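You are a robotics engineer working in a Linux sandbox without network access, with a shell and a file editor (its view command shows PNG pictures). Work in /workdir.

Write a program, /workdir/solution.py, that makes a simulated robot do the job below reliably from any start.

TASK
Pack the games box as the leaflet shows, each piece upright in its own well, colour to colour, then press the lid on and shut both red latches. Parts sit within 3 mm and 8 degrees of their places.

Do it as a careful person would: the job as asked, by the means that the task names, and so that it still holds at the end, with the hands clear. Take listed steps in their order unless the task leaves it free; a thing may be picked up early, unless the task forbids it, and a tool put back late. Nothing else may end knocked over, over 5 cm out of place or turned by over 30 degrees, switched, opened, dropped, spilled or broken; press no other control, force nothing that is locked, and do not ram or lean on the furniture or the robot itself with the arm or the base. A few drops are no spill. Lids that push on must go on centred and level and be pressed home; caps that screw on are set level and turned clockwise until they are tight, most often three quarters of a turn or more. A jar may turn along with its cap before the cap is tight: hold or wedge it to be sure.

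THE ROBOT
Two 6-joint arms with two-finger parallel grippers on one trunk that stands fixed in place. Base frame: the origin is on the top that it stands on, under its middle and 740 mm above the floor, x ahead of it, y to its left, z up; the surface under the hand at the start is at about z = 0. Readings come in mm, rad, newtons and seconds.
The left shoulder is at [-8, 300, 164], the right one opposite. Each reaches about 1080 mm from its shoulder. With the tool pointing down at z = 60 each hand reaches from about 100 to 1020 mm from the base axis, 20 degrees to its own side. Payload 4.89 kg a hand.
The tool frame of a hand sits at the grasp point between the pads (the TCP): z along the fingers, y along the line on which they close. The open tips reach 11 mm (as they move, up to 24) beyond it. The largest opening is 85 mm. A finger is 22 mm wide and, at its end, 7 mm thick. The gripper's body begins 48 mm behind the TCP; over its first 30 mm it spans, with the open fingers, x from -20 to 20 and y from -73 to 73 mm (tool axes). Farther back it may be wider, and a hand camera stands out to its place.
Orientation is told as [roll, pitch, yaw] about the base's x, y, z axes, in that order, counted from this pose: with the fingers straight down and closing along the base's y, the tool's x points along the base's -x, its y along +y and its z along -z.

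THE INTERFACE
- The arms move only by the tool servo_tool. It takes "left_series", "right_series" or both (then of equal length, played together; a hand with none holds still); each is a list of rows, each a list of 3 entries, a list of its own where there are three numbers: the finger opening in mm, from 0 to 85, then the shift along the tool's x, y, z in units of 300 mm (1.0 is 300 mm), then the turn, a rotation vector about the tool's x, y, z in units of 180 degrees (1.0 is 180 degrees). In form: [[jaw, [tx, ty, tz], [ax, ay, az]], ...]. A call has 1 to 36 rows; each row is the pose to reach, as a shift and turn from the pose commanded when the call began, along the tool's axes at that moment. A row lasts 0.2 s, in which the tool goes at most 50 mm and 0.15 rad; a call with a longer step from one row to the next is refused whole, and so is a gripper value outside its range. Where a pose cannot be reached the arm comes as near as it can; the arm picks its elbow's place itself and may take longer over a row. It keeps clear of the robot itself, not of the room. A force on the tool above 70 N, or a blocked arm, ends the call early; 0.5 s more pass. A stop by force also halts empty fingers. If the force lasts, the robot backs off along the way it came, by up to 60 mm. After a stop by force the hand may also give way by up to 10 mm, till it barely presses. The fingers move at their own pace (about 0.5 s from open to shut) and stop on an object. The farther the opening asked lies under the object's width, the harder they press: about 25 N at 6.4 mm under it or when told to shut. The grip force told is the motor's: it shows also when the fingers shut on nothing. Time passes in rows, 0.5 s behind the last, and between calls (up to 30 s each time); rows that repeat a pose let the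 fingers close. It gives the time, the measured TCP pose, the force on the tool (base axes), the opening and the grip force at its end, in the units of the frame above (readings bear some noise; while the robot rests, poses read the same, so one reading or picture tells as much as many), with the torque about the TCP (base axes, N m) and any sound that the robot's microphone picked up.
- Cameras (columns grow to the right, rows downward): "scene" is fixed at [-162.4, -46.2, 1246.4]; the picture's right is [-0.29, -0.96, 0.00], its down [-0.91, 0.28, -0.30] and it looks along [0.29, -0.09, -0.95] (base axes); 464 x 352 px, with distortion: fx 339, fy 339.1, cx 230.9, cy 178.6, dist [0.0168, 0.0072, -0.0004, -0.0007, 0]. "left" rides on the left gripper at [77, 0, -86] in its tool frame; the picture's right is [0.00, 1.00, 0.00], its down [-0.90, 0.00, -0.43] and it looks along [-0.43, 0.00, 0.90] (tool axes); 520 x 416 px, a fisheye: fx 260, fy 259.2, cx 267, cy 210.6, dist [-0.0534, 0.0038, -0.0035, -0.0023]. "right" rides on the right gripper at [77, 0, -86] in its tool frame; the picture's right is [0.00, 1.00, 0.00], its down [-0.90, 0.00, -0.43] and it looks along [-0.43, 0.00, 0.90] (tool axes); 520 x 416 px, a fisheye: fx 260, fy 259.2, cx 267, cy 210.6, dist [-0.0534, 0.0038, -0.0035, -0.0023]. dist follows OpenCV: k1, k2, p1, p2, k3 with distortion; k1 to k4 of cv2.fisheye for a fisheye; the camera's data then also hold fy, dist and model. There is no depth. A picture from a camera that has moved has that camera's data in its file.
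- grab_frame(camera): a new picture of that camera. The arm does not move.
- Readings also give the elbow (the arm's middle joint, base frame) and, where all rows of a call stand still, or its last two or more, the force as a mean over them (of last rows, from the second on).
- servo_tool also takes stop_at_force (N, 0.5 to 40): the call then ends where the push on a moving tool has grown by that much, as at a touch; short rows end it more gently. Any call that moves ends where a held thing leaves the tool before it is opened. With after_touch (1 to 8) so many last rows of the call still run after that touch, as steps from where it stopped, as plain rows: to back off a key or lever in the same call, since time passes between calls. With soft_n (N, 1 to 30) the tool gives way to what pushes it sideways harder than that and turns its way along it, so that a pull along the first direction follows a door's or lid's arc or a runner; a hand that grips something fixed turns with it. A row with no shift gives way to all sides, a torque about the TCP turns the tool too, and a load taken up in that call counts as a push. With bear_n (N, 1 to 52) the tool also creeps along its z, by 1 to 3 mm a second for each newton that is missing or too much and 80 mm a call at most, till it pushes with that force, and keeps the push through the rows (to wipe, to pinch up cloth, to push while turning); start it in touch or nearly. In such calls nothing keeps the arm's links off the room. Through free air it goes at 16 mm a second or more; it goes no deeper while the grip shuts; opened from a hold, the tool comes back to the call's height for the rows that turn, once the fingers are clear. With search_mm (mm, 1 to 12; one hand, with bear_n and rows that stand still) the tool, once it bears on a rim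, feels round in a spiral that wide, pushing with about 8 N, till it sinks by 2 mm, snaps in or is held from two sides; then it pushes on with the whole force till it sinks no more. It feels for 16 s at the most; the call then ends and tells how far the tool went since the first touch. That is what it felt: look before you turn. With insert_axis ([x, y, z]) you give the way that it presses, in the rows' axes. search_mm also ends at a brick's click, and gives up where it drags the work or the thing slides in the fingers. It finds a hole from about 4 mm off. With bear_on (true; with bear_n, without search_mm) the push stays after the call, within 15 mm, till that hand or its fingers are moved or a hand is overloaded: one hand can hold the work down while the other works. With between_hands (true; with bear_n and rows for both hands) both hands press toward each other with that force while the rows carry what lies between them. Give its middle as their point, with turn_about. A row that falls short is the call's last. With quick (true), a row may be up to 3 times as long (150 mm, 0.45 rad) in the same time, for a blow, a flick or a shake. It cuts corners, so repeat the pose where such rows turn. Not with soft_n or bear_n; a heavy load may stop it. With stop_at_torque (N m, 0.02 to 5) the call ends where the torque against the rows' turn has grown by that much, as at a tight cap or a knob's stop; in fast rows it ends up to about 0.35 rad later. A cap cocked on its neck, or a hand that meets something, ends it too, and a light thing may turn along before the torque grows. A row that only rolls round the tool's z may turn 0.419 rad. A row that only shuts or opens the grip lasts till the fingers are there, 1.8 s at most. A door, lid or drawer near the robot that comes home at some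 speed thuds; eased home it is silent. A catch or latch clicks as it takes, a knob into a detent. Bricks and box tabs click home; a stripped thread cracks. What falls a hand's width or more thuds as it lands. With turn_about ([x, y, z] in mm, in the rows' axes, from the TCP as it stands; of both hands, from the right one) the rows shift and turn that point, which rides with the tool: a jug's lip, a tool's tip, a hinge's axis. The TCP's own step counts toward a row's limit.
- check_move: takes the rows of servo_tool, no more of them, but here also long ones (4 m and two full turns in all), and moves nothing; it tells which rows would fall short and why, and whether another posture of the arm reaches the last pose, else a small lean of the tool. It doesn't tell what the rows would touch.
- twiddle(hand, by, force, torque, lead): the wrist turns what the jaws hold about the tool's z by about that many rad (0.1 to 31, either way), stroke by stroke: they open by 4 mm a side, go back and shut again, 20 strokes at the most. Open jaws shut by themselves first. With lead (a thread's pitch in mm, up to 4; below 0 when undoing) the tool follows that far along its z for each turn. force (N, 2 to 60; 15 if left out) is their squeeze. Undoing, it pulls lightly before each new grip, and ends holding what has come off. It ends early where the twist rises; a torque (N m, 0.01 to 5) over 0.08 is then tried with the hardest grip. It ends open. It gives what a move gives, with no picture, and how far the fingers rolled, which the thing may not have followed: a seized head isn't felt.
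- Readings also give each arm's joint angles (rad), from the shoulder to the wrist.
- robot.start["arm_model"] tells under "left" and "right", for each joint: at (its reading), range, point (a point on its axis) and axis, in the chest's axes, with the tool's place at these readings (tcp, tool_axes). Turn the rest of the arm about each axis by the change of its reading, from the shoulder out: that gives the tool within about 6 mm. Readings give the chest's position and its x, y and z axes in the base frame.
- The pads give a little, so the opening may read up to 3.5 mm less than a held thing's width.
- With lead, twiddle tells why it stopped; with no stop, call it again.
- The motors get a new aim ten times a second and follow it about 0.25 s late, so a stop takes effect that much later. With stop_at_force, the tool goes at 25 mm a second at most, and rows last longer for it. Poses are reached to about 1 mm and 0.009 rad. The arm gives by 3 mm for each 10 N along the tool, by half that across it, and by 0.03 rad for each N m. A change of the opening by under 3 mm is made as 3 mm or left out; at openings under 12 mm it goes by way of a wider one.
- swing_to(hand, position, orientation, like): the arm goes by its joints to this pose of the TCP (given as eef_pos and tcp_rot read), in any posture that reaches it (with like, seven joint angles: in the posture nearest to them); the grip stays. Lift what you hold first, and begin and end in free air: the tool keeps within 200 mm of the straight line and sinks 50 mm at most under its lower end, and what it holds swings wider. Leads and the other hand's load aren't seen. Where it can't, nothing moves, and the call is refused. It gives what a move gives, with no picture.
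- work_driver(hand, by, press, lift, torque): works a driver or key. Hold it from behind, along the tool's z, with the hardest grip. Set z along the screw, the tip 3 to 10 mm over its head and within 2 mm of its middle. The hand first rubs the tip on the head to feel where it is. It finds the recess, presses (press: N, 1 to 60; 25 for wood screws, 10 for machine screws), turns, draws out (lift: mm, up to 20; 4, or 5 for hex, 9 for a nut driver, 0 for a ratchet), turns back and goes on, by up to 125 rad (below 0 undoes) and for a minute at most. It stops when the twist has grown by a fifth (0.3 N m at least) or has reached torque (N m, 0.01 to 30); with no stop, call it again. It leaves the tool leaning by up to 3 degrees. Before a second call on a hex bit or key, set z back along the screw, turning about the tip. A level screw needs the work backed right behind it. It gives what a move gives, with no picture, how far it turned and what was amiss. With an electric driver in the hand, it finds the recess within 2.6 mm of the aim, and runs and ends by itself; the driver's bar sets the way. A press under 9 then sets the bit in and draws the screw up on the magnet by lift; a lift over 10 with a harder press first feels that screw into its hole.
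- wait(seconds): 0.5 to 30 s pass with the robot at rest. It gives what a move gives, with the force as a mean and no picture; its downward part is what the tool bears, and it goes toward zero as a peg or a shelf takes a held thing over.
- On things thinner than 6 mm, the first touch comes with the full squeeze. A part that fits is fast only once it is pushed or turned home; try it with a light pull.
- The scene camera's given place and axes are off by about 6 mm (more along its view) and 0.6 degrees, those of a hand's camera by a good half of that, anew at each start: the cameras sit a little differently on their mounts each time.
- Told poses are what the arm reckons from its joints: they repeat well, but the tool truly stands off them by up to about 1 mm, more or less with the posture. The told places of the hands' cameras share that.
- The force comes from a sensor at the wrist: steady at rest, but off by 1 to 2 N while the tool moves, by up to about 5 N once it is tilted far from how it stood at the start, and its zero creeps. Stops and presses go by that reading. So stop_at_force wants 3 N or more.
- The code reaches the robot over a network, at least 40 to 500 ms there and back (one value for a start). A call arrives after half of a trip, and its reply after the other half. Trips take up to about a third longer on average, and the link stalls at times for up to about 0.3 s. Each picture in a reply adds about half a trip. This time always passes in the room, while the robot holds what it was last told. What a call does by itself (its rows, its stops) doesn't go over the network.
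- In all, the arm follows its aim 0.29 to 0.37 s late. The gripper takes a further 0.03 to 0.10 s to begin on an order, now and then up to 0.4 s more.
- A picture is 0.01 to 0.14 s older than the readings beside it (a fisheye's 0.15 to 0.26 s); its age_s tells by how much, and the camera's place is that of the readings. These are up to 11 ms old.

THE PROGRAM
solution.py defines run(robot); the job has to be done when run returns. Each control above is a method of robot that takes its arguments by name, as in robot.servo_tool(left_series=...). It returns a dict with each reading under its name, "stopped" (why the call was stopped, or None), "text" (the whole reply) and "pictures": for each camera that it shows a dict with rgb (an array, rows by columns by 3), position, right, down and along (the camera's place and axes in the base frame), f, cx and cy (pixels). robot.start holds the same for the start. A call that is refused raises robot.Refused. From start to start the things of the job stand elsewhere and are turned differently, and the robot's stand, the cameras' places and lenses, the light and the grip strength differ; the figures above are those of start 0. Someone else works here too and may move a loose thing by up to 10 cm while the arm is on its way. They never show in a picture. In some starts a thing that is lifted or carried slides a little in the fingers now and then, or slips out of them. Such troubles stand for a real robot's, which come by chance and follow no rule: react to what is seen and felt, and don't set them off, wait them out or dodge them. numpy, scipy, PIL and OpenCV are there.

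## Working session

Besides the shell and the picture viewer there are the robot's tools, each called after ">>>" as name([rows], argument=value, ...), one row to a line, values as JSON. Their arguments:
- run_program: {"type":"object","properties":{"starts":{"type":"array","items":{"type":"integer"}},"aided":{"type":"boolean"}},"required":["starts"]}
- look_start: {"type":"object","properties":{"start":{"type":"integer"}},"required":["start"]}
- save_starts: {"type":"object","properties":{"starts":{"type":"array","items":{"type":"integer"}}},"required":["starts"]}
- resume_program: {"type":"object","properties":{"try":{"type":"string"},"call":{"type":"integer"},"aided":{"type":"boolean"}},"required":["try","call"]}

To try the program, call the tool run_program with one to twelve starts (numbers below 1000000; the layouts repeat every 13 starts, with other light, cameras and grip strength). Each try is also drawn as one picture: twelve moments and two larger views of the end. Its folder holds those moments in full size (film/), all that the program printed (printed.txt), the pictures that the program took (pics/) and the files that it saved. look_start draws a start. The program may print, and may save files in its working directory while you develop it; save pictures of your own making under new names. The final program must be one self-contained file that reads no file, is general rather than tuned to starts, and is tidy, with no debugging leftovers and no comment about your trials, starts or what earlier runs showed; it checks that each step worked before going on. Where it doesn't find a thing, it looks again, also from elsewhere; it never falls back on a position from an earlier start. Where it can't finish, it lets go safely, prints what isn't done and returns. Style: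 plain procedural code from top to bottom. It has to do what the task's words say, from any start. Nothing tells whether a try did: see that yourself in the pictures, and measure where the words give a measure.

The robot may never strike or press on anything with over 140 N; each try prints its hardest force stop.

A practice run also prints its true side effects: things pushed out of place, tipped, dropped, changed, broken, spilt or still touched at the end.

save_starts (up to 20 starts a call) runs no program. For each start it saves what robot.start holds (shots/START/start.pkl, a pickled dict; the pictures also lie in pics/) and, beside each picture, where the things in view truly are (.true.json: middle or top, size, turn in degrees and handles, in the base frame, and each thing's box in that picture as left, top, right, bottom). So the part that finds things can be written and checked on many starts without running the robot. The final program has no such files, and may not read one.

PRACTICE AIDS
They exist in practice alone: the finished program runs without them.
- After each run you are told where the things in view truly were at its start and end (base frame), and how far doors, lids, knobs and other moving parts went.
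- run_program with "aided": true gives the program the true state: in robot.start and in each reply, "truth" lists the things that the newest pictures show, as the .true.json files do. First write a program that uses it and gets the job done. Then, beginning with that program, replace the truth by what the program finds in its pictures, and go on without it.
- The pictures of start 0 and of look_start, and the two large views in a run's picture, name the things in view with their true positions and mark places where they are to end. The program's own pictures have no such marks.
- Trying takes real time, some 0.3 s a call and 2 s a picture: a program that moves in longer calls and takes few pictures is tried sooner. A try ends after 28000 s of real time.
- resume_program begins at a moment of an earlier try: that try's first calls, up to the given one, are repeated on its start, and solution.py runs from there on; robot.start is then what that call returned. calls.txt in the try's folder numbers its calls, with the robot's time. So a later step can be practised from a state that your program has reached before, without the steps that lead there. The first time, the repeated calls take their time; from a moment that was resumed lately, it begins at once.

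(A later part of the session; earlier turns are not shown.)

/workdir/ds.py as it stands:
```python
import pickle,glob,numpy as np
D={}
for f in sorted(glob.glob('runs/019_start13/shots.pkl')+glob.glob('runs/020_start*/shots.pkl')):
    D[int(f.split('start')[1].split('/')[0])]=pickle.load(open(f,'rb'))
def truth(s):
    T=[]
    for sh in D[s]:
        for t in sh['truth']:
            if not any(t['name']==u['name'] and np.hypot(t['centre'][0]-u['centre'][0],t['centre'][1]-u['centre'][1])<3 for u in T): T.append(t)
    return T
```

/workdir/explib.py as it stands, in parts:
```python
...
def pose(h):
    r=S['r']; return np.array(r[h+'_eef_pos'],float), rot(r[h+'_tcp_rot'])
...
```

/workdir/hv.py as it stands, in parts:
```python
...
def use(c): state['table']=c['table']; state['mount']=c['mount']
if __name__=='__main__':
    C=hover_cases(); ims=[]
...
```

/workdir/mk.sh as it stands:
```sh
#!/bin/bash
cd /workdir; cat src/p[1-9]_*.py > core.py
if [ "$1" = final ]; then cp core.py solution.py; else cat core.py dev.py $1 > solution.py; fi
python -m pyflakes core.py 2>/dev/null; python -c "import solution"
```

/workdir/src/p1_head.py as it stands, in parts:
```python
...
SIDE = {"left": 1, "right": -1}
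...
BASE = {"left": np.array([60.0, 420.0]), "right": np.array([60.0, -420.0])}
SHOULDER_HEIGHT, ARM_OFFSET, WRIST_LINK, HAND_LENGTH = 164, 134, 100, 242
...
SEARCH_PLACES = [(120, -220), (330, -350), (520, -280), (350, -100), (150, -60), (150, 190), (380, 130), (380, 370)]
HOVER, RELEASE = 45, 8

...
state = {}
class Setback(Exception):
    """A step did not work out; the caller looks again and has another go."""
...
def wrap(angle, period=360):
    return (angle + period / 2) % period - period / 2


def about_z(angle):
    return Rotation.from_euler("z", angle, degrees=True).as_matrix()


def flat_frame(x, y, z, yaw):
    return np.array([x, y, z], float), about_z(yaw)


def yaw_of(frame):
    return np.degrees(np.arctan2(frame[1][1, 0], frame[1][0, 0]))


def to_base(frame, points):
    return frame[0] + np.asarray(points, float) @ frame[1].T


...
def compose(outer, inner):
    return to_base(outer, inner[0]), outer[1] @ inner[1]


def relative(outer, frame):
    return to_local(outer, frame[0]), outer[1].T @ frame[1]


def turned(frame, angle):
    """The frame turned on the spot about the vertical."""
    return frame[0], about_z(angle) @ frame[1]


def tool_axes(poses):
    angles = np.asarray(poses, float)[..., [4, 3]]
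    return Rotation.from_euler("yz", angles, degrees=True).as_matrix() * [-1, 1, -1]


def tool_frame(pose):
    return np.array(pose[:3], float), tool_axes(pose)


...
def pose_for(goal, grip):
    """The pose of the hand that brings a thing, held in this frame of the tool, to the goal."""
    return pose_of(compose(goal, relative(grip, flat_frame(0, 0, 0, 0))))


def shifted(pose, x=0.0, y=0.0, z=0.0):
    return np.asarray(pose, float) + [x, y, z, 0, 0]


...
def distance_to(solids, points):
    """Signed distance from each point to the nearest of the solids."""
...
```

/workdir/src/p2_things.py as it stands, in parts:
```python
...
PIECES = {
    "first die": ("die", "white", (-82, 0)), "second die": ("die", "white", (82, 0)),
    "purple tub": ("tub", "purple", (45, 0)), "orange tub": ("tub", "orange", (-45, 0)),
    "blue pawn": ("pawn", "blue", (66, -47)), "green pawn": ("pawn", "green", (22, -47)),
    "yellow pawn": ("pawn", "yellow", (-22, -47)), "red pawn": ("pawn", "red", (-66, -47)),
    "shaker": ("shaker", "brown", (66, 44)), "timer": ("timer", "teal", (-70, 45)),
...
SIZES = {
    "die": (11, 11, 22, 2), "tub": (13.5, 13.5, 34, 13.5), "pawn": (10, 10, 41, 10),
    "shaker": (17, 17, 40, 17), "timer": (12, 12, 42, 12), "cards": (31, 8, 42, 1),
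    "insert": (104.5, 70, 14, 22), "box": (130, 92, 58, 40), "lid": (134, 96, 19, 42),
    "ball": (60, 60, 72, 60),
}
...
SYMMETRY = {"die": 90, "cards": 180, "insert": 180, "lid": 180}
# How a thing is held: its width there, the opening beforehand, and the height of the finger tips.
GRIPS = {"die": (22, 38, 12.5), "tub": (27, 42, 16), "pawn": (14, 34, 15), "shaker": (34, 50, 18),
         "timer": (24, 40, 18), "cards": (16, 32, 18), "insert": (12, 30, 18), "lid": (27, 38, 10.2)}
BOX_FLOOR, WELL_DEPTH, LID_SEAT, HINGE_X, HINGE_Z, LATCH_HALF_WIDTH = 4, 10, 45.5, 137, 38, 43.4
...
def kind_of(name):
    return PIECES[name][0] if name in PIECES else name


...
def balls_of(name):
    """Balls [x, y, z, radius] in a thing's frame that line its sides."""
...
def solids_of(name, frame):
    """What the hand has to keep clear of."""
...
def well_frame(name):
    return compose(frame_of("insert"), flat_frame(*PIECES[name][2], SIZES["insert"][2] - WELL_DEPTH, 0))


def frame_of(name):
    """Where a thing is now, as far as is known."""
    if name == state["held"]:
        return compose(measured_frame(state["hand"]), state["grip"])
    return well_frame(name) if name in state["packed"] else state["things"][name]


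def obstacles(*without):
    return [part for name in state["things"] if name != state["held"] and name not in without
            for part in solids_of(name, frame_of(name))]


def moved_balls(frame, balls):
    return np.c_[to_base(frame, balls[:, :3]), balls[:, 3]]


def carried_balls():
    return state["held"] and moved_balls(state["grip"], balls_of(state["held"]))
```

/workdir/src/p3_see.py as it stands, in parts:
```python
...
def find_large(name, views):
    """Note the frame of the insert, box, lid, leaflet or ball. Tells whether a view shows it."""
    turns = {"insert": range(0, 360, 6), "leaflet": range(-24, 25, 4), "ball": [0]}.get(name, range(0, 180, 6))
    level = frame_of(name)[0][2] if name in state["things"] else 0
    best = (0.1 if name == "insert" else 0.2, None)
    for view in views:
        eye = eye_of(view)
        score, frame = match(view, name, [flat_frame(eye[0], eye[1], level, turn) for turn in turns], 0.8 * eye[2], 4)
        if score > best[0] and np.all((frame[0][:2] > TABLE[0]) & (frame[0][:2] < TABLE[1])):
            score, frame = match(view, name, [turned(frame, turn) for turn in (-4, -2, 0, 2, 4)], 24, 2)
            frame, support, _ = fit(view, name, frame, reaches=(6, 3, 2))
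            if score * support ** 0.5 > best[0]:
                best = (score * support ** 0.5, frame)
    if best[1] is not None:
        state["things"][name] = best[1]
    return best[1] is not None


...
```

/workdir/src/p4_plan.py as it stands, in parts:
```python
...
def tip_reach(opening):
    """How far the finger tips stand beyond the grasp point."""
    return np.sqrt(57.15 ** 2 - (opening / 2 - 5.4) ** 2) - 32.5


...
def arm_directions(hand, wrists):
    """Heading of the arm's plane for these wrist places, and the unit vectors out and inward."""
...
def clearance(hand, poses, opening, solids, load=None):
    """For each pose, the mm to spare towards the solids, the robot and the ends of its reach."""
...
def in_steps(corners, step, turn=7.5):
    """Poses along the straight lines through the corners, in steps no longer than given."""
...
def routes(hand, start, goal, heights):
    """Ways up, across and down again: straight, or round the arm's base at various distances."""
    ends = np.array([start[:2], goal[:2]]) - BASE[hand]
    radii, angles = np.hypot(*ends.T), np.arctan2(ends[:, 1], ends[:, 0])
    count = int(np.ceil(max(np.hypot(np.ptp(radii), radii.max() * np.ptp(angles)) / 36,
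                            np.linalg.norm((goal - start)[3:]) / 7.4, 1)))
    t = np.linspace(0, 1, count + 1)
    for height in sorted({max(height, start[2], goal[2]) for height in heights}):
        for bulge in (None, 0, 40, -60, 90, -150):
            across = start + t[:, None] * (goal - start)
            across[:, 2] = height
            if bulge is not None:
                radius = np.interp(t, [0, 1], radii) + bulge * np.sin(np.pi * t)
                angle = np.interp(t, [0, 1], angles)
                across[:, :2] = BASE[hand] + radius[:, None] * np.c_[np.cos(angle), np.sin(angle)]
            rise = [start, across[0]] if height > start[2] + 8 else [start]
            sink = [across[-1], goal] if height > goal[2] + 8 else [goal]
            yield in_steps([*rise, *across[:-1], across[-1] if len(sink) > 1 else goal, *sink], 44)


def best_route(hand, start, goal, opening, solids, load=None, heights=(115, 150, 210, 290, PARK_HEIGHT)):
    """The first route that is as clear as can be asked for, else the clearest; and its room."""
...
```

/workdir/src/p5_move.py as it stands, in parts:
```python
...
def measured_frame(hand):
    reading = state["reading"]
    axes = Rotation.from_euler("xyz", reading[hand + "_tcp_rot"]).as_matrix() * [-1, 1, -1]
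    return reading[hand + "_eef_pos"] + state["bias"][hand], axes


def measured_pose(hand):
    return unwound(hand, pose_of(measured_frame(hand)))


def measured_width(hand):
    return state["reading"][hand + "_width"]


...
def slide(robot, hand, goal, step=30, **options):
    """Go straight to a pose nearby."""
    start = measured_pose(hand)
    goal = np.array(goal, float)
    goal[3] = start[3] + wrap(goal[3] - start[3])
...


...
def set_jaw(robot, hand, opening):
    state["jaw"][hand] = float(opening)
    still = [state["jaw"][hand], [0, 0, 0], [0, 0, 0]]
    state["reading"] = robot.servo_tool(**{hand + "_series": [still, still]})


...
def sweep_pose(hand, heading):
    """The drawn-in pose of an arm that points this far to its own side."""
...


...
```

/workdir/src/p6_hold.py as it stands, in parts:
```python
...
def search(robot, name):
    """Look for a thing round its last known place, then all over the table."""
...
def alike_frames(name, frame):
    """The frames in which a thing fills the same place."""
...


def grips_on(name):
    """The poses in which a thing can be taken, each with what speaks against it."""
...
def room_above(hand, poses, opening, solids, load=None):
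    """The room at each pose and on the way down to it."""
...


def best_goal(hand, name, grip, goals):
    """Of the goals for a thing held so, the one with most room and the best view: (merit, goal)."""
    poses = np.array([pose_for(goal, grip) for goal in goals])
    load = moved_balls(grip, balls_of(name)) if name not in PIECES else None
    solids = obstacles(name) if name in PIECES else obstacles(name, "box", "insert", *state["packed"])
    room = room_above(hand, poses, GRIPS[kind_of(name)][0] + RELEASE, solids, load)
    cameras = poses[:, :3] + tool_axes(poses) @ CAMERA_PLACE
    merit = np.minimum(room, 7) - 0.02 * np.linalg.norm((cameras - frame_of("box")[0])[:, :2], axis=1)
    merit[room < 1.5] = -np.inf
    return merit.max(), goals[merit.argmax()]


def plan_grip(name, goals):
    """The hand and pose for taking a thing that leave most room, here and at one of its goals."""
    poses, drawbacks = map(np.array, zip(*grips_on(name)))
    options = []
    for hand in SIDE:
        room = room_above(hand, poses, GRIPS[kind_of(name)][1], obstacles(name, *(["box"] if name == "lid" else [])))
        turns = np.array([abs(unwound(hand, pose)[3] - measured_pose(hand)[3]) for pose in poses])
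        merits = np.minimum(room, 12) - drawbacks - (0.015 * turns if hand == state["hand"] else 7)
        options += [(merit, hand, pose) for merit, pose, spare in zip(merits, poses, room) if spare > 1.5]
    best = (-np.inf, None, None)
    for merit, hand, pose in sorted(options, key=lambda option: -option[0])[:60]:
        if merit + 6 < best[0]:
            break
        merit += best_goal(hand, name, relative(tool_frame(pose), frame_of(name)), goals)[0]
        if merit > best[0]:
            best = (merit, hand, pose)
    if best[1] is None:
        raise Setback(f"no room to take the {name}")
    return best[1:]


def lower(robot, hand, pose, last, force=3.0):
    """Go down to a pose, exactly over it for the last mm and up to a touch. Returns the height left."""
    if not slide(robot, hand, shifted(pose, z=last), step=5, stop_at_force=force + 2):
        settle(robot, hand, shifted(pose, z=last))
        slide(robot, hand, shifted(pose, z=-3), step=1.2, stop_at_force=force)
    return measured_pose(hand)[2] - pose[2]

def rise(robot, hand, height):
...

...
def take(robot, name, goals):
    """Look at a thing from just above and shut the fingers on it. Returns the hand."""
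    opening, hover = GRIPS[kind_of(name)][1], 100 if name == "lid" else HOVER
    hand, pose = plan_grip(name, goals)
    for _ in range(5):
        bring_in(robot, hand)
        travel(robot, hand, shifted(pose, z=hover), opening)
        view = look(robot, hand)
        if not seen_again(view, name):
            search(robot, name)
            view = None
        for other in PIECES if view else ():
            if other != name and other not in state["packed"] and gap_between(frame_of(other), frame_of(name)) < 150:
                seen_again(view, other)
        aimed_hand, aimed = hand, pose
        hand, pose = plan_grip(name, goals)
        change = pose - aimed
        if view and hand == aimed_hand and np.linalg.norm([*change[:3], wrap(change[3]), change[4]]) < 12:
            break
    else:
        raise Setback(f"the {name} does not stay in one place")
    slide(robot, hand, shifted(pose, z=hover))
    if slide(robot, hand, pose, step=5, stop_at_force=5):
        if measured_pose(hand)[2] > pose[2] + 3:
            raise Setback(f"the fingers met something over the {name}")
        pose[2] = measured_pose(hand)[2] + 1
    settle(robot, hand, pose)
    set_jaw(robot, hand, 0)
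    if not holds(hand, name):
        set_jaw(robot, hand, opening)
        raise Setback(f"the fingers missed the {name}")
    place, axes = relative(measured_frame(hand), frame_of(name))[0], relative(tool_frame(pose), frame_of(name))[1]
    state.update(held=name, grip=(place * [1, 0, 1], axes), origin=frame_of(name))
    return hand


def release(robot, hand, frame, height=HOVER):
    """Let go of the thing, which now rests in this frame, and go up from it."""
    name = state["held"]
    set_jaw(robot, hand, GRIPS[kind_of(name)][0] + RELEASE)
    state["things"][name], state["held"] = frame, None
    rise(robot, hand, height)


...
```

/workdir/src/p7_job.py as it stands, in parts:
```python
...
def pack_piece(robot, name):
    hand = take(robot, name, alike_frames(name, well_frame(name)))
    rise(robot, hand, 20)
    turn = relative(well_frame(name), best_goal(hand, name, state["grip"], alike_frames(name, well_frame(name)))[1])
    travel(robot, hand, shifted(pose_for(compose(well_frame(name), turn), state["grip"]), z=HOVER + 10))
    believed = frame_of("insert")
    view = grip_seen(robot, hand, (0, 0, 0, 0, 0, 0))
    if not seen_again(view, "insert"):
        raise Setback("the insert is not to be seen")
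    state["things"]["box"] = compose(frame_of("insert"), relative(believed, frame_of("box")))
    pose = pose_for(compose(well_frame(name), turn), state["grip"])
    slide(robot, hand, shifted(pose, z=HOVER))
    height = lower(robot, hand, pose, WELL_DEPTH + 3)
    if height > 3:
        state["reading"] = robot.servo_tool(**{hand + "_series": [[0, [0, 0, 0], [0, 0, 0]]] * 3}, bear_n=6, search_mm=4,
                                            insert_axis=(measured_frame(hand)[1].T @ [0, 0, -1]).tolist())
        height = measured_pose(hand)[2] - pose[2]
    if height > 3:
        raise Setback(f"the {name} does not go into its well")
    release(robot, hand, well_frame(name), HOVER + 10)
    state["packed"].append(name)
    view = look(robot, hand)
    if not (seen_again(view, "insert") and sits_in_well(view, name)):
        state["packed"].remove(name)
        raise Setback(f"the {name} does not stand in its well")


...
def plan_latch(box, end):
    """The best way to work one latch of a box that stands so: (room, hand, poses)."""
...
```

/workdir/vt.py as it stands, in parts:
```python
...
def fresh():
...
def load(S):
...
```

```bash
cd /workdir && sed -i 's/best = (0.1 if name == "insert" else 0.2, None)/best = ({"insert": 0.1, "leaflet": 0.15}.get(name, 0.2), None)/' src/p3_see.py && python t9.py
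cat > t11.py <<'E'
from vt import *
from ds import D,truth
TH=pickle.load(open('things.pkl','rb'))
def setpose(hand,pose):
    state['reading'][hand+'_eef_pos']=pose[:3].copy(); state['reading'][hand+'_tcp_rot']=Rotation.from_matrix(tool_axes(pose)*[-1,1,-1]).as_euler('xyz')
for s in (map(int,sys.argv[1:]) if sys.argv[1:] else TH):
    fresh(); state['things']=dict(TH[s]); state['reading']={}; t0=time.time()
    t=[t for t in truth(s) if t['name']=='games box'][0]
    if abs(wrap(yaw_of(frame_of('box'))-t['yaw']))>90: state['things']['box']=turned(frame_of('box'),180)
    setpose('right',sweep_pose('right',-10)); setpose('left',sweep_pose('left',-10))
    o=[]
    for n in ['insert',*PIECES,'lid']:
        goals=[compose(frame_of('box'),flat_frame(0,0,4,0))] if n=='insert' else alike_frames(n,compose(frame_of('box'),flat_frame(0,0,LID_SEAT,0))) if n=='lid' else alike_frames(n,well_frame(n))
        try: hand,pose=plan_grip(n,goals)
        except Setback as e: o.append('!!'+str(e)); goal=goals[0]
        else:
            if hand!=state['hand']: setpose(hand,sweep_pose(hand,-10))
            state['hand']=hand; w=GRIPS[kind_of(n)]
            r0=clearance(hand,pose,w[1],obstacles(n))[0]
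            r1=best_route(hand,measured_pose(hand),shifted(pose,z=100 if n=='lid' else HOVER),w[1],obstacles())[1]
            grip=relative(tool_frame(pose),frame_of(n)); m,goal=best_goal(hand,n,grip,goals)
            state.update(held=n,grip=grip); setpose(hand,pose)
            gp=pose_for(goal,grip)
            r2=best_route(hand,shifted(pose,z=25),shifted(gp,z={'insert':75,'lid':30}.get(n,55)),w[0],obstacles(),carried_balls(),**({'heights':(0,150,210)} if n=='lid' else {}))[1]
            o.append('%s:%s%s %.0f/%.0f/%.0f/%.0f'%(n[:3],hand[0].upper(),'' if not pose[4] else int(pose[4]),r0,r1,r2,m))
            state['held']=None; setpose(hand,shifted(gp,z=55))
        state['things'][n]=goal
        if n in PIECES: state['packed'].append(n)
    print(s%13,round(time.time()-t0),' '.join(o),'| latch',[(round(r),h[0]) for r,h,p in (plan_latch(frame_of('box'),e) for e in (-1,1))])
E
python t11.py
```

```text
13 27 ['leaf [-1.  2.] 0.1', 'shaker 11'] True label 1
14 25 ['leaf [7. 2.] -0.2', 'shaker 13'] True label 0
15 22 ['leaf [ 1. -2.] -0.1'] True label 0
16 24 ['leaf [-4. -2.] 0.0', 'purple tub 12'] True label 0
17 21 ['leaf [ 4. -2.] 0.4'] True label 0
18 25 ['leaf [-3. -4.] 0.1'] True label 0
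19 26 ['leaf [3. 3.] -0.3', 'first die 11', 'second die 10', 'purple tub 10', 'orange tub 11', 'timer 11'] True label 0
20 27 ['leaf [ 2. -1.] 0.1'] True label 0
21 22 ['leaf [ 2. -3.] 0.3'] True label 0
22 27 ['leaf [-4. -4.] 0.3'] True label 0
24 21 ['leaf [ 8. -1.] -0.5', 'second die 13'] True label 0
25 24 ['leaf [-3. -1.] -0.1', 'second die 11'] True label 0
0 3 ins:R 129/29/21/5 fir:L12 13/-79/16/7 sec:R 26/39/18/7 pur:L 15/-64/15/6 ora:L 27/31/32/6 blu:L 45/23/28/7 gre:L 55/23/28/6 yel:L 12/23/27/6 red:L 13/23/24/7 sha:L 61/28/27/6 tim:L 23/26/29/7 car:L 39/25/28/5 lid:L8 43/40/17/6 | latch [(98, 'l'), (47, 'r')]
1 3 ins:R 85/29/21/5 fir:R 40/34/18/7 sec:L-12 25/-5/26/7 pur:L 31/31/31/6 ora:L 19/31/32/6 blu:L 66/23/28/7 gre:L 27/23/20/6 yel:L 23/23/28/6 red:L 15/23/16/7 sha:L 38/28/27/6 tim:L 57/26/19/7 car:L 22/19/22/5 lid:L 13/41/17/5 | latch [(-13, 'l'), (72, 'l')]
2 3 ins:R 63/29/2/5 fir:R 17/26/18/7 sec:L 13/13/13/7 pur:L 33/31/32/6 ora:L 22/31/32/6 blu:L 11/13/13/7 gre:L 41/23/28/6 yel:L-12 18/18/15/6 red:L 59/15/28/7 sha:R 12/12/12/6 tim:R 10/21/15/7 car:R 35/25/27/5 lid:L8 29/63/17/6 | latch [(48, 'r'), (113, 'l')]
3 3 ins:R 110/29/21/5 fir:R 39/34/18/7 sec:L 11/-34/7/7 pur:R 9/31/32/6 ora:R 14/14/14/6 blu:L 34/23/23/7 gre:L 18/23/28/6 yel:L 28/23/28/6 red:L 11/11/11/6 sha:L 40/13/27/6 tim:L 28/26/29/7 car:L12 7/7/7/6 lid:L8 37/42/17/6 | latch [(22, 'l'), (91, 'l')]
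4 2 ins:R 84/29/18/5 fir:L 13/30/18/7 sec:R 30/39/18/7 pur:R12 13/18/18/7 ora:R 17/31/32/6 blu:R 16/23/7/7 gre:R-12 17/7/14/6 yel:R 19/23/28/6 red:R 42/23/28/7 sha:R 54/28/27/6 tim:R 15/23/19/7 car:R12 13/13/13/6 lid:R 28/19/6/5 | latch [(97, 'r'), (143, 'r')]
5 3 ins:R 65/29/21/5 fir:R 51/34/18/7 sec:R 30/34/18/7 pur:R 57/31/32/6 ora:R 17/24/20/6 blu:R-12 14/17/17/7 gre:R-12 29/23/28/6 yel:R 15/15/15/6 red:R 21/23/28/7 sha:R 73/28/27/6 tim:R-12 29/18/0/7 !!no room to take the cards lid:L8 39/76/17/6 | latch [(58, 'r'), (113, 'l')]
6 3 ins:R 87/29/21/5 fir:R 57/34/18/7 sec:R12 18/25/25/7 pur:R-12 19/31/31/6 ora:R-12 18/17/16/6 blu:R 38/23/28/7 gre:R 34/23/28/6 yel:R 40/23/28/6 red:R 31/23/28/7 sha:R 49/28/27/6 tim:R 33/26/29/7 car:R 92/25/28/5 lid:R 21/17/6/5 | latch [(-34, 'r'), (11, 'r')]
7 2 ins:R 103/29/21/5 fir:R 43/34/18/7 sec:R 31/34/18/7 pur:R 20/31/28/6 ora:R 42/31/32/6 blu:R 14/23/28/7 gre:R12 14/23/28/7 yel:R 45/23/28/6 red:R 25/23/28/7 sha:R12 19/19/19/6 tim:R 84/23/29/7 car:R 147/25/28/5 lid:L 15/73/17/5 | latch [(-7, 'l'), (42, 'r')]
8 3 ins:R 110/29/21/5 fir:R 9/18/18/7 !!no room to take the second die pur:R 17/31/32/6 ora:R 21/31/32/6 blu:R 38/23/28/7 gre:L-12 17/-24/16/6 yel:L 13/12/12/6 red:L 49/23/28/7 sha:R 19/19/19/6 tim:R 12/22/22/7 car:R 11/25/27/5 lid:R 55/41/17/5 | latch [(38, 'r'), (-28, 'r')]
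9 2 ins:R 117/29/21/5 fir:R 25/34/18/7 sec:L 22/-57/18/7 pur:L 38/31/32/6 ora:L 34/31/32/6 blu:L 12/23/27/7 gre:L 28/23/28/6 yel:L 16/23/26/6 red:L 66/23/28/7 sha:L 13/21/27/6 tim:L 16/26/29/7 car:L 46/25/27/5 lid:L8 39/42/17/6 | latch [(71, 'r'), (126, 'l')]
11 2 ins:R 69/29/21/5 fir:R 12/25/18/7 sec:R 20/34/18/7 pur:R 18/31/32/6 ora:R 17/31/32/6 blu:R12 45/23/24/6 gre:R 27/23/28/6 yel:R 17/23/28/6 red:R 30/23/28/7 sha:R 80/28/27/6 tim:L 13/-22/26/7 car:L 15/25/28/5 lid:L 27/41/18/5 | latch [(24, 'l'), (134, 'l')]
12 3 ins:R 87/29/17/5 fir:R 31/34/18/7 sec:R12 18/27/28/7 pur:R-12 12/30/28/6 ora:R 16/31/32/6 blu:R 16/23/28/6 gre:L-12 14/-57/14/6 yel:L 17/16/17/6 red:L 26/23/28/7 sha:L 27/28/27/6 tim:L 35/26/29/7 car:L 25/25/14/5 lid:L8 28/42/18/6 | latch [(94, 'r'), (118, 'l')]
```

```bash
cd /workdir && cat > t12.py <<'E'
exec(open('t11.py').read().split('for s in')[0])
def why(hand,pose,opening,names=None,load=None):
    o={'none':clearance(hand,pose,opening,[],load)[0]}
    for n in state['things']:
        c=clearance(hand,pose,opening,solids_of(n,frame_of(n)),load)[0]
        if c<o['none']-.01 and c<25: o[n]=c
    return {k:round(v) for k,v in o.items()}
if __name__=='__main__':
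  for s,n in ((13,'first die'),(18,'cards'),(21,'second die')):
    fresh(); state['things']=dict(TH[s]); state['reading']={}
    setpose('right',sweep_pose('right',-10)); setpose('left',sweep_pose('left',-10))
    t=[t for t in truth(s) if t['name']=='games box'][0]
    if abs(wrap(yaw_of(frame_of('box'))-t['yaw']))>90: state['things']['box']=turned(frame_of('box'),180)
    state['things']['insert']=compose(frame_of('box'),flat_frame(0,0,4,0))
    state['packed']=list(PIECES)[:list(PIECES).index(n)]
    print(s,n,frame_of(n)[0],yaw_of(frame_of(n)),well_frame(n)[0])
    if s==13:
        hand,pose=plan_grip(n,alike_frames(n,well_frame(n))); print(hand,pose)
        r,room=best_route(hand,measured_pose(hand),shifted(pose,z=45),38,obstacles())
        for p in r[::3]: print(p,why(hand,p,38))
        continue
    for hand in SIDE:
        for pose,d in grips_on(n):
            if abs(pose[4])>0 or d>0: continue
            grip=relative(tool_frame(pose),frame_of(n))
            print(hand,pose,why(hand,pose,GRIPS[kind_of(n)][1]),[why(hand,pose_for(g,grip),GRIPS[kind_of(n)][0]+8) for g in alike_frames(n,well_frame(n))][:2])
E
python t12.py
```

```text
13 first die [ 217.17 -394.66    0.  ] 56.089503773693956 [221.04  17.29   8.  ]
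left [ 217.17 -394.66   38.63  146.09   12.  ]
[450.35 215.1  360.   -10.     0.  ] {'none': 173}
[425.37 149.77 360.   -31.85   1.29] {'none': 193}
[400.38  84.44 360.   -53.7    2.57] {'none': 213}
[375.4   19.11 360.   -75.54   3.86] {'none': 213}
[350.42 -46.22 360.   -97.39   5.14] {'none': 184}
[ 325.43 -111.56  360.   -119.24    6.43] {'none': 152}
[ 300.45 -176.89  360.   -141.09    7.71] {'none': 106}
[ 275.46 -242.22  360.   -162.93    9.  ] {'none': 40}
[ 250.48 -307.55  360.   -184.78   10.29] {'none': -18}
[ 225.5  -372.88  360.   -206.63   11.57] {'none': -67}
[ 217.17 -394.66  320.52 -213.91   12.  ] {'none': -79}
[ 217.17 -394.66  202.07 -213.91   12.  ] {'none': -11}
[ 217.17 -394.66   83.63 -213.91   12.  ] {'none': 16}
18 cards [284.7  -25.25   0.  ] 8.750815461338693 [308.74 158.54   8.  ]
left [284.7  -25.25  42.59   8.75   0.  ] {'none': 128, 'box': -11, 'cards': 8} [{'none': 116, 'box': 8, 'insert': 18}, {'none': 116, 'box': 8, 'insert': 18}]
left [ 284.7   -25.25   42.59 -171.25    0.  ] {'none': 132, 'box': -11, 'cards': 8} [{'none': 116, 'box': 8, 'insert': 18}, {'none': 116, 'box': 8, 'insert': 18}]
right [284.7  -25.25  42.59   8.75   0.  ] {'none': 128, 'box': -11, 'cards': 8} [{'none': 130, 'box': 8, 'insert': 18}, {'none': 154, 'box': 8, 'insert': 18}]
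right [ 284.7   -25.25   42.59 -171.25    0.  ] {'none': 132, 'box': -11, 'cards': 8} [{'none': 154, 'box': 8, 'insert': 18}, {'none': 130, 'box': 8, 'insert': 18}]
21 second die [143.13 -30.9    0.  ] 2.9102995987117524 [399.97 -21.62   8.  ]
left [143.13 -30.9   36.87   2.91   0.  ] {'none': 3, 'box': -5} [{'none': 192, 'box': 22, 'insert': 13}, {'none': 192, 'box': 2, 'insert': 13}]
left [143.13 -30.9   36.87  92.91   0.  ] {'none': 24, 'box': -12, 'second die': 8} [{'none': 192, 'box': 2, 'insert': 13}, {'none': 151, 'box': 22, 'insert': 13}]
left [ 143.13  -30.9    36.87 -177.09    0.  ] {'none': 42, 'box': -5, 'second die': 8} [{'none': 151, 'box': 22, 'insert': 13}, {'none': 192, 'box': 2, 'insert': 13}]
left [143.13 -30.9   36.87 -87.09   0.  ] {'none': 24, 'box': -12, 'second die': 8} [{'none': 192, 'box': 2, 'insert': 13}, {'none': 192, 'box': 22, 'insert': 13}]
right [143.13 -30.9   36.87   2.91   0.  ] {'none': 3, 'box': -5} [{'none': 206, 'box': 22, 'insert': 13}, {'none': 206, 'box': 2, 'insert': 13}]
right [143.13 -30.9   36.87  92.91   0.  ] {'none': 24, 'box': -12, 'second die': 8} [{'none': 206, 'box': 2, 'insert': 13}, {'none': 135, 'box': 22, 'insert': 13}]
right [ 143.13  -30.9    36.87 -177.09    0.  ] {'none': 51, 'box': -5, 'second die': 8} [{'none': 135, 'box': 22, 'insert': 13}, {'none': 206, 'box': 2, 'insert': 13}]
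right [143.13 -30.9   36.87 -87.09   0.  ] {'none': 24, 'box': -12, 'second die': 8} [{'none': 206, 'box': 2, 'insert': 13}, {'none': 206, 'box': 22, 'insert': 13}]
```

```bash
cd /workdir && python - <<'E'
def sub(f,old,new,cnt=1):
    s=open(f).read(); assert old in s,(f,old); open(f,'w').write(s.replace(old,new) if cnt==0 else s.replace(old,new,cnt))
open('ed.py','w').write('''def sub(f,old,new,cnt=1):
    f='/workdir/src/'+{1:'p1_head',2:'p2_things',3:'p3_see',4:'p4_plan',5:'p5_move',6:'p6_hold',7:'p7_job'}[f]+'.py'
    s=open(f).read(); assert old in s,(f,old); open(f,'w').write(s.replace(old,new) if cnt==0 else s.replace(old,new,cnt))
def func(f,name,new):
    import re
    f='/workdir/src/'+{1:'p1_head',2:'p2_things',3:'p3_see',4:'p4_plan',5:'p5_move',6:'p6_hold',7:'p7_job'}[f]+'.py'
    s=open(f).read(); a=s.index('def %s('%name); m=re.search(r'\\n\\n\\n(?=\\S)',s[a:]); b=a+m.start() if m else len(s.rstrip('\\n'))
    open(f,'w').write(s[:a]+new.strip('\\n')+s[b:] if new.strip() else s[:a].rstrip('\\n')+s[b:])
''')
from ed import *
sub(2,'''# How a thing is held: its width there, the opening beforehand, and the height of the finger tips.
GRIPS = {"die": (22, 38, 12.5), "tub": (27, 42, 16), "pawn": (14, 34, 15), "shaker": (34, 50, 18),
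         "timer": (24, 40, 18), "cards": (16, 32, 18), "insert": (12, 30, 18), "lid": (27, 38, 10.2)}''',
'''# How a thing is held: its width there, the height of the finger tips, and how far off its middle at most.
GRIPS = {"die": (22, 12.5, 11), "tub": (27, 16, 6), "pawn": (14, 15, 6), "shaker": (34, 18, 6),
         "timer": (24, 18, 6), "cards": (16, 18, 22), "insert": (12, 18, 0), "lid": (27, 10.2, 30)}''')
sub(1,'HOVER, RELEASE = 45, 8','HOVER, SPARE, RELEASE = 45, 15, 8')
sub(4,'for height in sorted({max(height, start[2], goal[2]) for height in heights}):','for height in sorted({max(height, min(start[2], 210), min(goal[2], 210)) for height in heights}):')
sub(4,'''            rise = [start, across[0]] if height > start[2] + 8 else [start]
            sink = [across[-1], goal] if height > goal[2] + 8 else [goal]
            yield in_steps([*rise, *across[:-1], across[-1] if len(sink) > 1 else goal, *sink], 44)''',
'''            across = across[int(abs(height - start[2]) < 8):len(across) - (abs(height - goal[2]) < 8)]
            yield in_steps([start, *across, goal], 44)''')
func(6,'grips_on','''
def width_in(name, grip):
    """How wide a thing is between the fingers; the cards may also be held by their ends."""
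    return 2 * SIZES[name][0] if name == "cards" and abs(grip[1][1, 0]) > 0.7 else GRIPS[kind_of(name)][0]


def grips_on(name):
    """The ways to take a thing, as rows: pose, opening beforehand, and what speaks against it."""
    _, tips, leeway = GRIPS[kind_of(name)]
    grips = []
    for frame in alike_frames(name, frame_of(name), 90):
        width = width_in(name, relative(frame, frame_of(name)))
        by_ends = width != GRIPS[kind_of(name)][0]
        for offset in {(5 if by_ends else leeway) * share for share in (0, -0.5, 0.5, -1, 1)}:
            for lean in {"insert": [0], "lid": (0, 8, -8)}.get(name, (0, 12, 22, -12)):
                height = tips + tip_reach(width) * np.cos(np.radians(lean)) + 11 * abs(np.sin(np.radians(lean)))
                drawback = 0.5 * abs(lean) + 6 * abs(offset) / max(leeway, 1) + 6 * by_ends
                grips += [[*to_base(frame, [offset, 0, height]), yaw_of(frame), lean, width + spare, drawback + SPARE - spare]
                          for spare in (SPARE, RELEASE)]
    return np.array(grips)
''')
func(6,'alike_frames','''
def alike_frames(name, frame, cards_step=180):
    """The frames in which a thing fills the same place."""
    step = cards_step if name == "cards" else SYMMETRY.get(kind_of(name), 15)
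    return [turned(frame, turn) for turn in range(0, 360, step)]
''')
sub(6,'room = room_above(hand, poses, GRIPS[kind_of(name)][0] + RELEASE, solids, load)','room = room_above(hand, poses, width_in(name, grip) + RELEASE, solids, load)')
func(6,'plan_grip','''
def plan_grip(name, goals):
    """The hand, pose and opening for taking a thing that leave most room, here and at one of its goals."""
    grips = grips_on(name)
    solids = [part for part in obstacles(name, *(["box"] if name == "lid" else []))
              if distance_to([part], frame_of(name)[0][None])[0] < 350]
    options = []
    for hand in SIDE:
        stretch = 0.04 * max(np.linalg.norm(frame_of(name)[0][:2] - BASE[hand]) - 600, 0)
        for opening in set(grips[:, 5]):
            poses, drawbacks = grips[grips[:, 5] == opening, :5], grips[grips[:, 5] == opening, 6]
            room = room_above(hand, poses, opening, solids)
            turns = np.abs(unwound(hand, poses)[:, 3] - measured_pose(hand)[3])
            merits = np.minimum(2 * room, 12 + room / 2).clip(max=18) - drawbacks - stretch
            merits -= 0.015 * turns if hand == state["hand"] else 7
            options += [(merit, hand, pose, opening) for merit, pose in zip(merits[room > 1.5], poses[room > 1.5])]
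    best = (-np.inf,)
    for merit, hand, pose, opening in sorted(options, key=lambda option: -option[0])[:400]:
        if merit + 6 < best[0]:
            break
        merit += best_goal(hand, name, relative(tool_frame(pose), frame_of(name)), goals)[0]
        if merit > best[0]:
            best = (merit, hand, pose, opening)
    if len(best) == 1:
        raise Setback(f"no room to take the {name}")
    return best[1:]
''')
func(4,'unwound','''
def unwound(hand, poses):
    """The same poses, with the yaw that the wrist reaches without passing its stop."""
    poses = np.array(poses, float)
    heading = arm_directions(hand, poses[..., :3] - HAND_LENGTH * tool_axes(poses)[..., 2])[0]
    poses[..., 3] = heading + wrap(poses[..., 3] - heading)
    return poses
''')
func(6,'holds','''
def holds(hand, name, grip):
    return abs(measured_width(hand) - width_in(name, grip) + 0.5) < 3


def lift_out(robot, hand, height):
    """Raise the held thing; if it stands under or against a latch, draw it aside first."""
    pose, balls = measured_pose(hand), moved_balls(frame_of(state["held"]), balls_of(state["held"]))
    shifts = np.array([about_z(angle) @ [distance, 0, 0] for distance in (0, 5, 10, 15, 20) for angle in range(0, 360, 30)])
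    rising = balls[:, :3] + shifts[:, None, None] + np.arange(0, 61, 10)[:, None, None] * [0, 0, 1]
    room = np.minimum((distance_to(obstacles(), rising) - balls[:, 3]).min((1, 2)),
                      room_above(hand, pose + np.pad(shifts, ((0, 0), (0, 2))), measured_width(hand), obstacles()))
    shift = shifts[np.argmax(np.minimum(room, 3) - 0.1 * np.linalg.norm(shifts, axis=1))]
    if shift.any():
        slide(robot, hand, shifted(pose, *shift[:2], 0.7), step=4)
    rise(robot, hand, height)
''')
sub(6,'''    opening, hover = GRIPS[kind_of(name)][1], 100 if name == "lid" else HOVER
    hand, pose = plan_grip(name, goals)
''','''    hover = 100 if name == "lid" else HOVER
    hand, pose, opening = plan_grip(name, goals)
''')
sub(6,'''        aimed_hand, aimed = hand, pose
        hand, pose = plan_grip(name, goals)
''','''        aimed_hand, aimed = hand, pose
        hand, pose, opening = plan_grip(name, goals)
''')
sub(6,'''    slide(robot, hand, shifted(pose, z=hover))
''','''    state["jaw"][hand] = float(opening)
    slide(robot, hand, shifted(pose, z=hover))
''')
sub(6,'''    if not holds(hand, name):
        set_jaw(robot, hand, opening)
        raise Setback(f"the fingers missed the {name}")
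    place, axes = relative(measured_frame(hand), frame_of(name))[0], relative(tool_frame(pose), frame_of(name))[1]
''','''    place, axes = relative(measured_frame(hand), frame_of(name))[0], relative(tool_frame(pose), frame_of(name))[1]
    if not holds(hand, name, (place, axes)):
        set_jaw(robot, hand, opening)
        raise Setback(f"the fingers missed the {name}")
''')
sub(6,'set_jaw(robot, hand, GRIPS[kind_of(name)][0] + RELEASE)','set_jaw(robot, hand, width_in(name, state["grip"]) + RELEASE)')
sub(7,'if not holds(hand, name):','if not holds(hand, name, state["grip"]):')
sub(7,'''    rise(robot, hand, 20)
    turn =''','''    lift_out(robot, hand, 20)
    turn =''')
E
sed -i 's/try: hand,pose=plan_grip(n,goals)/try: hand,pose,op=plan_grip(n,goals)/; s/w=GRIPS\[kind_of(n)\]$/w=(width_in(n,relative(tool_frame(pose),frame_of(n))),op)/; s/'"'"'%s:%s%s %.0f\/%.0f\/%.0f\/%.0f'"'"'%(n\[:3\],hand\[0\].upper(),/'"'"'%s:%s%s%s %.0f\/%.0f\/%.0f\/%.0f'"'"'%(n[:3],hand[0].upper(),("o%.0f"%grip[0][0] if abs(grip[0][0])>.1 and not pose[4] else "")+("t" if op-w[0]<9 else "")+("E" if w[0]>60 else ""),/' t11.py; python t11.py
```

```text
0 7 ins:R 129/28/21/5 fir:L12 13/-19/16/7 sec:R 26/38/18/7 pur:L 15/-24/15/6 ora:L 27/31/32/6 blu:L 47/22/28/7 gre:L 54/22/28/6 yel:L 12/22/26/6 red:L 14/22/24/7 sha:L 61/28/27/6 tim:L 24/25/29/7 car:L 40/24/28/5 lid:Lo15 18/36/17/6 | latch [(98, 'l'), (47, 'r')]
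1 7 ins:R 85/28/21/5 fir:R 41/34/18/7 sec:Lo-5 11/-19/11/7 pur:L 31/31/31/6 ora:L 19/31/32/6 blu:L 66/22/28/7 gre:L 27/22/20/6 yel:L 25/22/28/6 red:L 14/22/16/7 sha:L 38/28/27/6 tim:L 57/25/19/7 car:L 22/19/22/5 lid:L 13/41/17/5 | latch [(-13, 'l'), (72, 'l')]
2 7 ins:R 63/28/2/5 fir:R 17/26/18/7 sec:R12 8/20/20/7 pur:R 33/31/32/6 ora:R 22/31/32/6 blu:L 11/13/13/7 gre:L 42/22/28/6 yel:L-12 18/18/15/6 red:L 61/15/28/7 sha:R 12/12/12/6 tim:R 10/21/15/7 car:R 35/24/27/5 lid:L8 29/63/17/6 | latch [(48, 'r'), (113, 'l')]
3 7 ins:R 110/28/21/5 fir:R 39/34/18/7 sec:Lo5 14/-17/12/7 pur:R 9/31/32/6 ora:R 14/14/14/6 blu:L 34/22/23/7 gre:L 19/22/28/6 yel:L 30/22/28/6 red:L 11/11/11/6 sha:L 40/13/27/6 tim:L 29/25/29/7 car:L12 11/11/11/6 lid:Lo15 13/41/18/6 | latch [(22, 'l'), (91, 'l')]
4 7 ins:R 84/28/18/5 fir:L 14/30/18/7 sec:R 30/38/18/7 pur:R12 13/18/18/7 ora:R 17/31/32/6 blu:R 18/22/7/7 gre:R-12 17/7/14/6 yel:R 20/22/28/6 red:R 42/22/28/7 sha:R 54/28/27/6 tim:R 15/22/19/7 car:R12 13/13/13/6 lid:Lo15 19/68/17/6 | latch [(17, 'l'), (121, 'l')]
5 7 ins:R 65/28/21/5 fir:R 52/34/18/7 sec:R 30/34/18/7 pur:R 57/31/32/6 ora:R 17/24/20/6 blu:R-12 16/17/17/7 gre:R-12 29/22/28/6 yel:R 15/15/15/6 red:R 21/22/28/7 sha:R 73/28/27/6 tim:R-12 29/18/0/7 car:Ro-3E 12/28/1/6 lid:Lo15 16/72/18/6 | latch [(58, 'r'), (113, 'l')]
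6 7 ins:R 87/28/21/5 fir:R 57/34/18/7 sec:R12 18/25/25/7 pur:R-12 19/31/31/6 ora:R-12 18/17/16/6 blu:R 40/22/28/7 gre:R 35/22/28/6 yel:R 40/22/28/6 red:R 32/22/28/7 sha:R 50/28/27/6 tim:R 33/25/29/7 car:R 92/24/28/5 lid:R 21/17/6/5 | latch [(-34, 'r'), (11, 'r')]
7 7 ins:R 103/28/21/5 fir:R 43/34/18/7 sec:R 31/34/18/7 pur:R 20/31/28/6 ora:R 42/31/32/6 blu:R 15/22/28/7 gre:R12 14/22/28/7 yel:R 45/22/28/6 red:R 26/22/28/7 sha:R12 19/19/19/6 tim:R 84/23/29/7 car:R 147/24/28/5 lid:L 15/73/17/5 | latch [(-7, 'l'), (42, 'r')]
8 9 ins:R 110/28/21/5 fir:R 9/19/18/7 sec:Ro11 5/19/-3/7 pur:R 17/31/32/6 ora:R 21/31/32/6 blu:R 38/22/28/7 gre:L-12 20/-3/16/6 yel:L 13/12/12/6 red:L 49/22/28/7 sha:R 19/19/19/6 tim:R 12/22/22/7 car:R 11/24/27/5 lid:R 55/41/17/5 | latch [(38, 'r'), (-28, 'r')]
9 8 ins:R 117/28/21/5 fir:R 25/34/18/7 sec:L 22/-24/18/7 pur:L 38/31/32/6 ora:L 34/31/32/6 blu:L 13/22/27/7 gre:L 30/22/28/6 yel:L 13/22/26/6 red:L 67/22/28/7 sha:L 11/18/21/6 tim:L 16/25/29/7 car:L 46/24/27/5 lid:Lo15 16/41/17/6 | latch [(71, 'r'), (126, 'l')]
11 9 ins:R 71/28/21/5 fir:R 12/25/18/7 sec:R 20/34/18/7 pur:R 18/31/32/6 ora:R 17/31/32/6 blu:R12 47/22/24/6 gre:R 27/22/28/6 yel:R 18/22/28/6 red:R 30/22/28/7 sha:R 80/28/27/6 tim:R12 12/20/20/6 car:R 15/24/27/5 lid:L 27/75/18/5 | latch [(24, 'l'), (134, 'l')]
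12 7 ins:R 88/28/17/5 fir:R 31/34/18/7 sec:R12 18/27/28/7 pur:Ro-3 8/27/26/6 ora:R 16/31/32/6 blu:R 17/22/28/6 gre:L-12 14/-18/14/6 yel:L 17/16/17/6 red:L 27/22/28/7 sha:L 27/28/27/6 tim:L 35/25/29/7 car:L 25/24/14/5 lid:L8 28/42/18/6 | latch [(94, 'r'), (118, 'l')]
```

```bash
cd /workdir && sed -i 's/hand,pose=plan_grip(n,alike_frames(n,well_frame(n))); print(hand,pose)/hand,pose,_=plan_grip(n,alike_frames(n,well_frame(n))); print(hand,pose)/; s/for s,n in ((13,.first die.),(18,.cards.),(21,.second die.)):/for s,n in ((13,"first die"),):/; s/r\[::3\]/r[::2]/' t12.py && python t12.py
```

```text
13 first die [ 217.17 -394.66    0.  ] 56.089503773693956 [221.04  17.29   8.  ]
left [ 217.17 -394.66   38.63  146.09   12.  ]
[450.35 215.1  322.5  -10.     0.  ] {'none': 173}
[450.35 215.1  247.5  -10.     0.  ] {'none': 173}
[441.06 204.14 210.   -17.28   0.43] {'none': 180}
[422.3  182.91 210.   -31.85   1.29] {'none': 196}
[404.38 161.7  210.   -46.41   2.14] {'none': 212}
[388.29 139.2  210.   -60.98   3.  ] {'none': 222}
[374.54 114.   210.   -75.54   3.86] {'none': 227}
[363.16  84.7  210.   -90.11   4.71] {'none': 207}
[ 353.69   50.08  210.   -104.67    5.57] {'none': 187}
[ 345.25    9.23  210.   -119.24    6.43] {'none': 168}
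[ 336.58  -38.37  210.   -133.8     7.29] {'none': 150}
[ 326.18  -92.72  210.   -148.37    8.14] {'none': 136}
[ 312.44 -153.29  210.   -162.93    9.  ] {'none': 129}
[ 293.79 -219.02  210.   -177.5     9.86] {'none': 78}
[ 268.82 -288.34  210.   -192.06   10.71] {'none': 20}
[ 236.4  -359.29  210.   -206.63   11.57] {'none': -19}
[ 217.17 -394.66  167.88 -213.91   12.  ] {'none': 10}
[ 217.17 -394.66   83.63 -213.91   12.  ] {'none': 16}
```

```bash
cd /workdir && python - <<'E'
from ed import *
sub(4,'''    for height in sorted({max(height, min(start[2], 210), min(goal[2], 210)) for height in heights}):
''','''    low, high = sorted([start[2], goal[2]])
    levels = {max(height, end) for height in heights for end in (low, high)}
    for height in sorted(levels, key=lambda level: abs(level - high)):
''')
E
python t11.py 13 14 16 21 22 25; ./mk.sh
```

```text
0 8 ins:R 129/28/21/5 fir:L12 13/16/16/7 sec:R 26/38/18/7 pur:L 15/15/15/6 ora:L 27/31/32/6 blu:L 47/22/28/7 gre:L 54/22/28/6 yel:L 12/22/26/6 red:L 14/22/24/7 sha:L 61/28/27/6 tim:L 24/25/29/7 car:L 40/24/28/5 lid:Lo15 18/36/17/6 | latch [(98, 'l'), (47, 'r')]
1 11 ins:R 85/28/21/5 fir:R 41/34/18/7 sec:Lo-5 11/11/11/7 pur:L 31/31/31/6 ora:L 19/31/32/6 blu:L 66/22/28/7 gre:L 27/22/20/6 yel:L 25/22/28/6 red:L 14/22/16/7 sha:L 38/28/27/6 tim:L 57/25/19/7 car:L 22/19/22/5 lid:L 13/41/17/5 | latch [(-13, 'l'), (72, 'l')]
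3 9 ins:R 110/28/21/5 fir:R 39/34/18/7 sec:Lo5 14/12/12/7 pur:R 9/31/32/6 ora:R 14/14/14/6 blu:L 34/22/23/7 gre:L 19/22/28/6 yel:L 30/22/28/6 red:L 11/11/11/6 sha:L 40/13/27/6 tim:L 29/25/29/7 car:L12 11/11/11/6 lid:Lo15 13/41/18/6 | latch [(22, 'l'), (91, 'l')]
8 8 ins:R 110/28/21/5 fir:R 9/19/18/7 sec:Ro11 5/19/-3/7 pur:R 17/31/32/6 ora:R 21/31/32/6 blu:R 38/22/28/7 gre:L-12 20/20/16/6 yel:L 13/12/12/6 red:L 49/22/28/7 sha:R 19/19/19/6 tim:R 12/22/22/7 car:R 11/24/27/5 lid:R 55/41/17/5 | latch [(38, 'r'), (-28, 'r')]
9 7 ins:R 117/28/21/5 fir:R 25/34/18/7 sec:L 22/32/18/7 pur:L 38/31/32/6 ora:L 34/31/32/6 blu:L 13/22/27/7 gre:L 30/22/28/6 yel:L 13/22/26/6 red:L 67/22/28/7 sha:L 11/18/21/6 tim:L 16/25/29/7 car:L 46/24/27/5 lid:Lo15 16/41/17/6 | latch [(71, 'r'), (126, 'l')]
12 7 ins:R 88/28/17/5 fir:R 31/34/18/7 sec:R12 18/27/28/7 pur:Ro-3 8/27/26/6 ora:R 16/31/32/6 blu:R 17/22/28/6 gre:L-12 14/14/14/6 yel:L 17/16/17/6 red:L 27/22/28/7 sha:L 27/28/27/6 tim:L 35/25/29/7 car:L 25/24/14/5 lid:L8 28/42/18/6 | latch [(94, 'r'), (118, 'l')]
```

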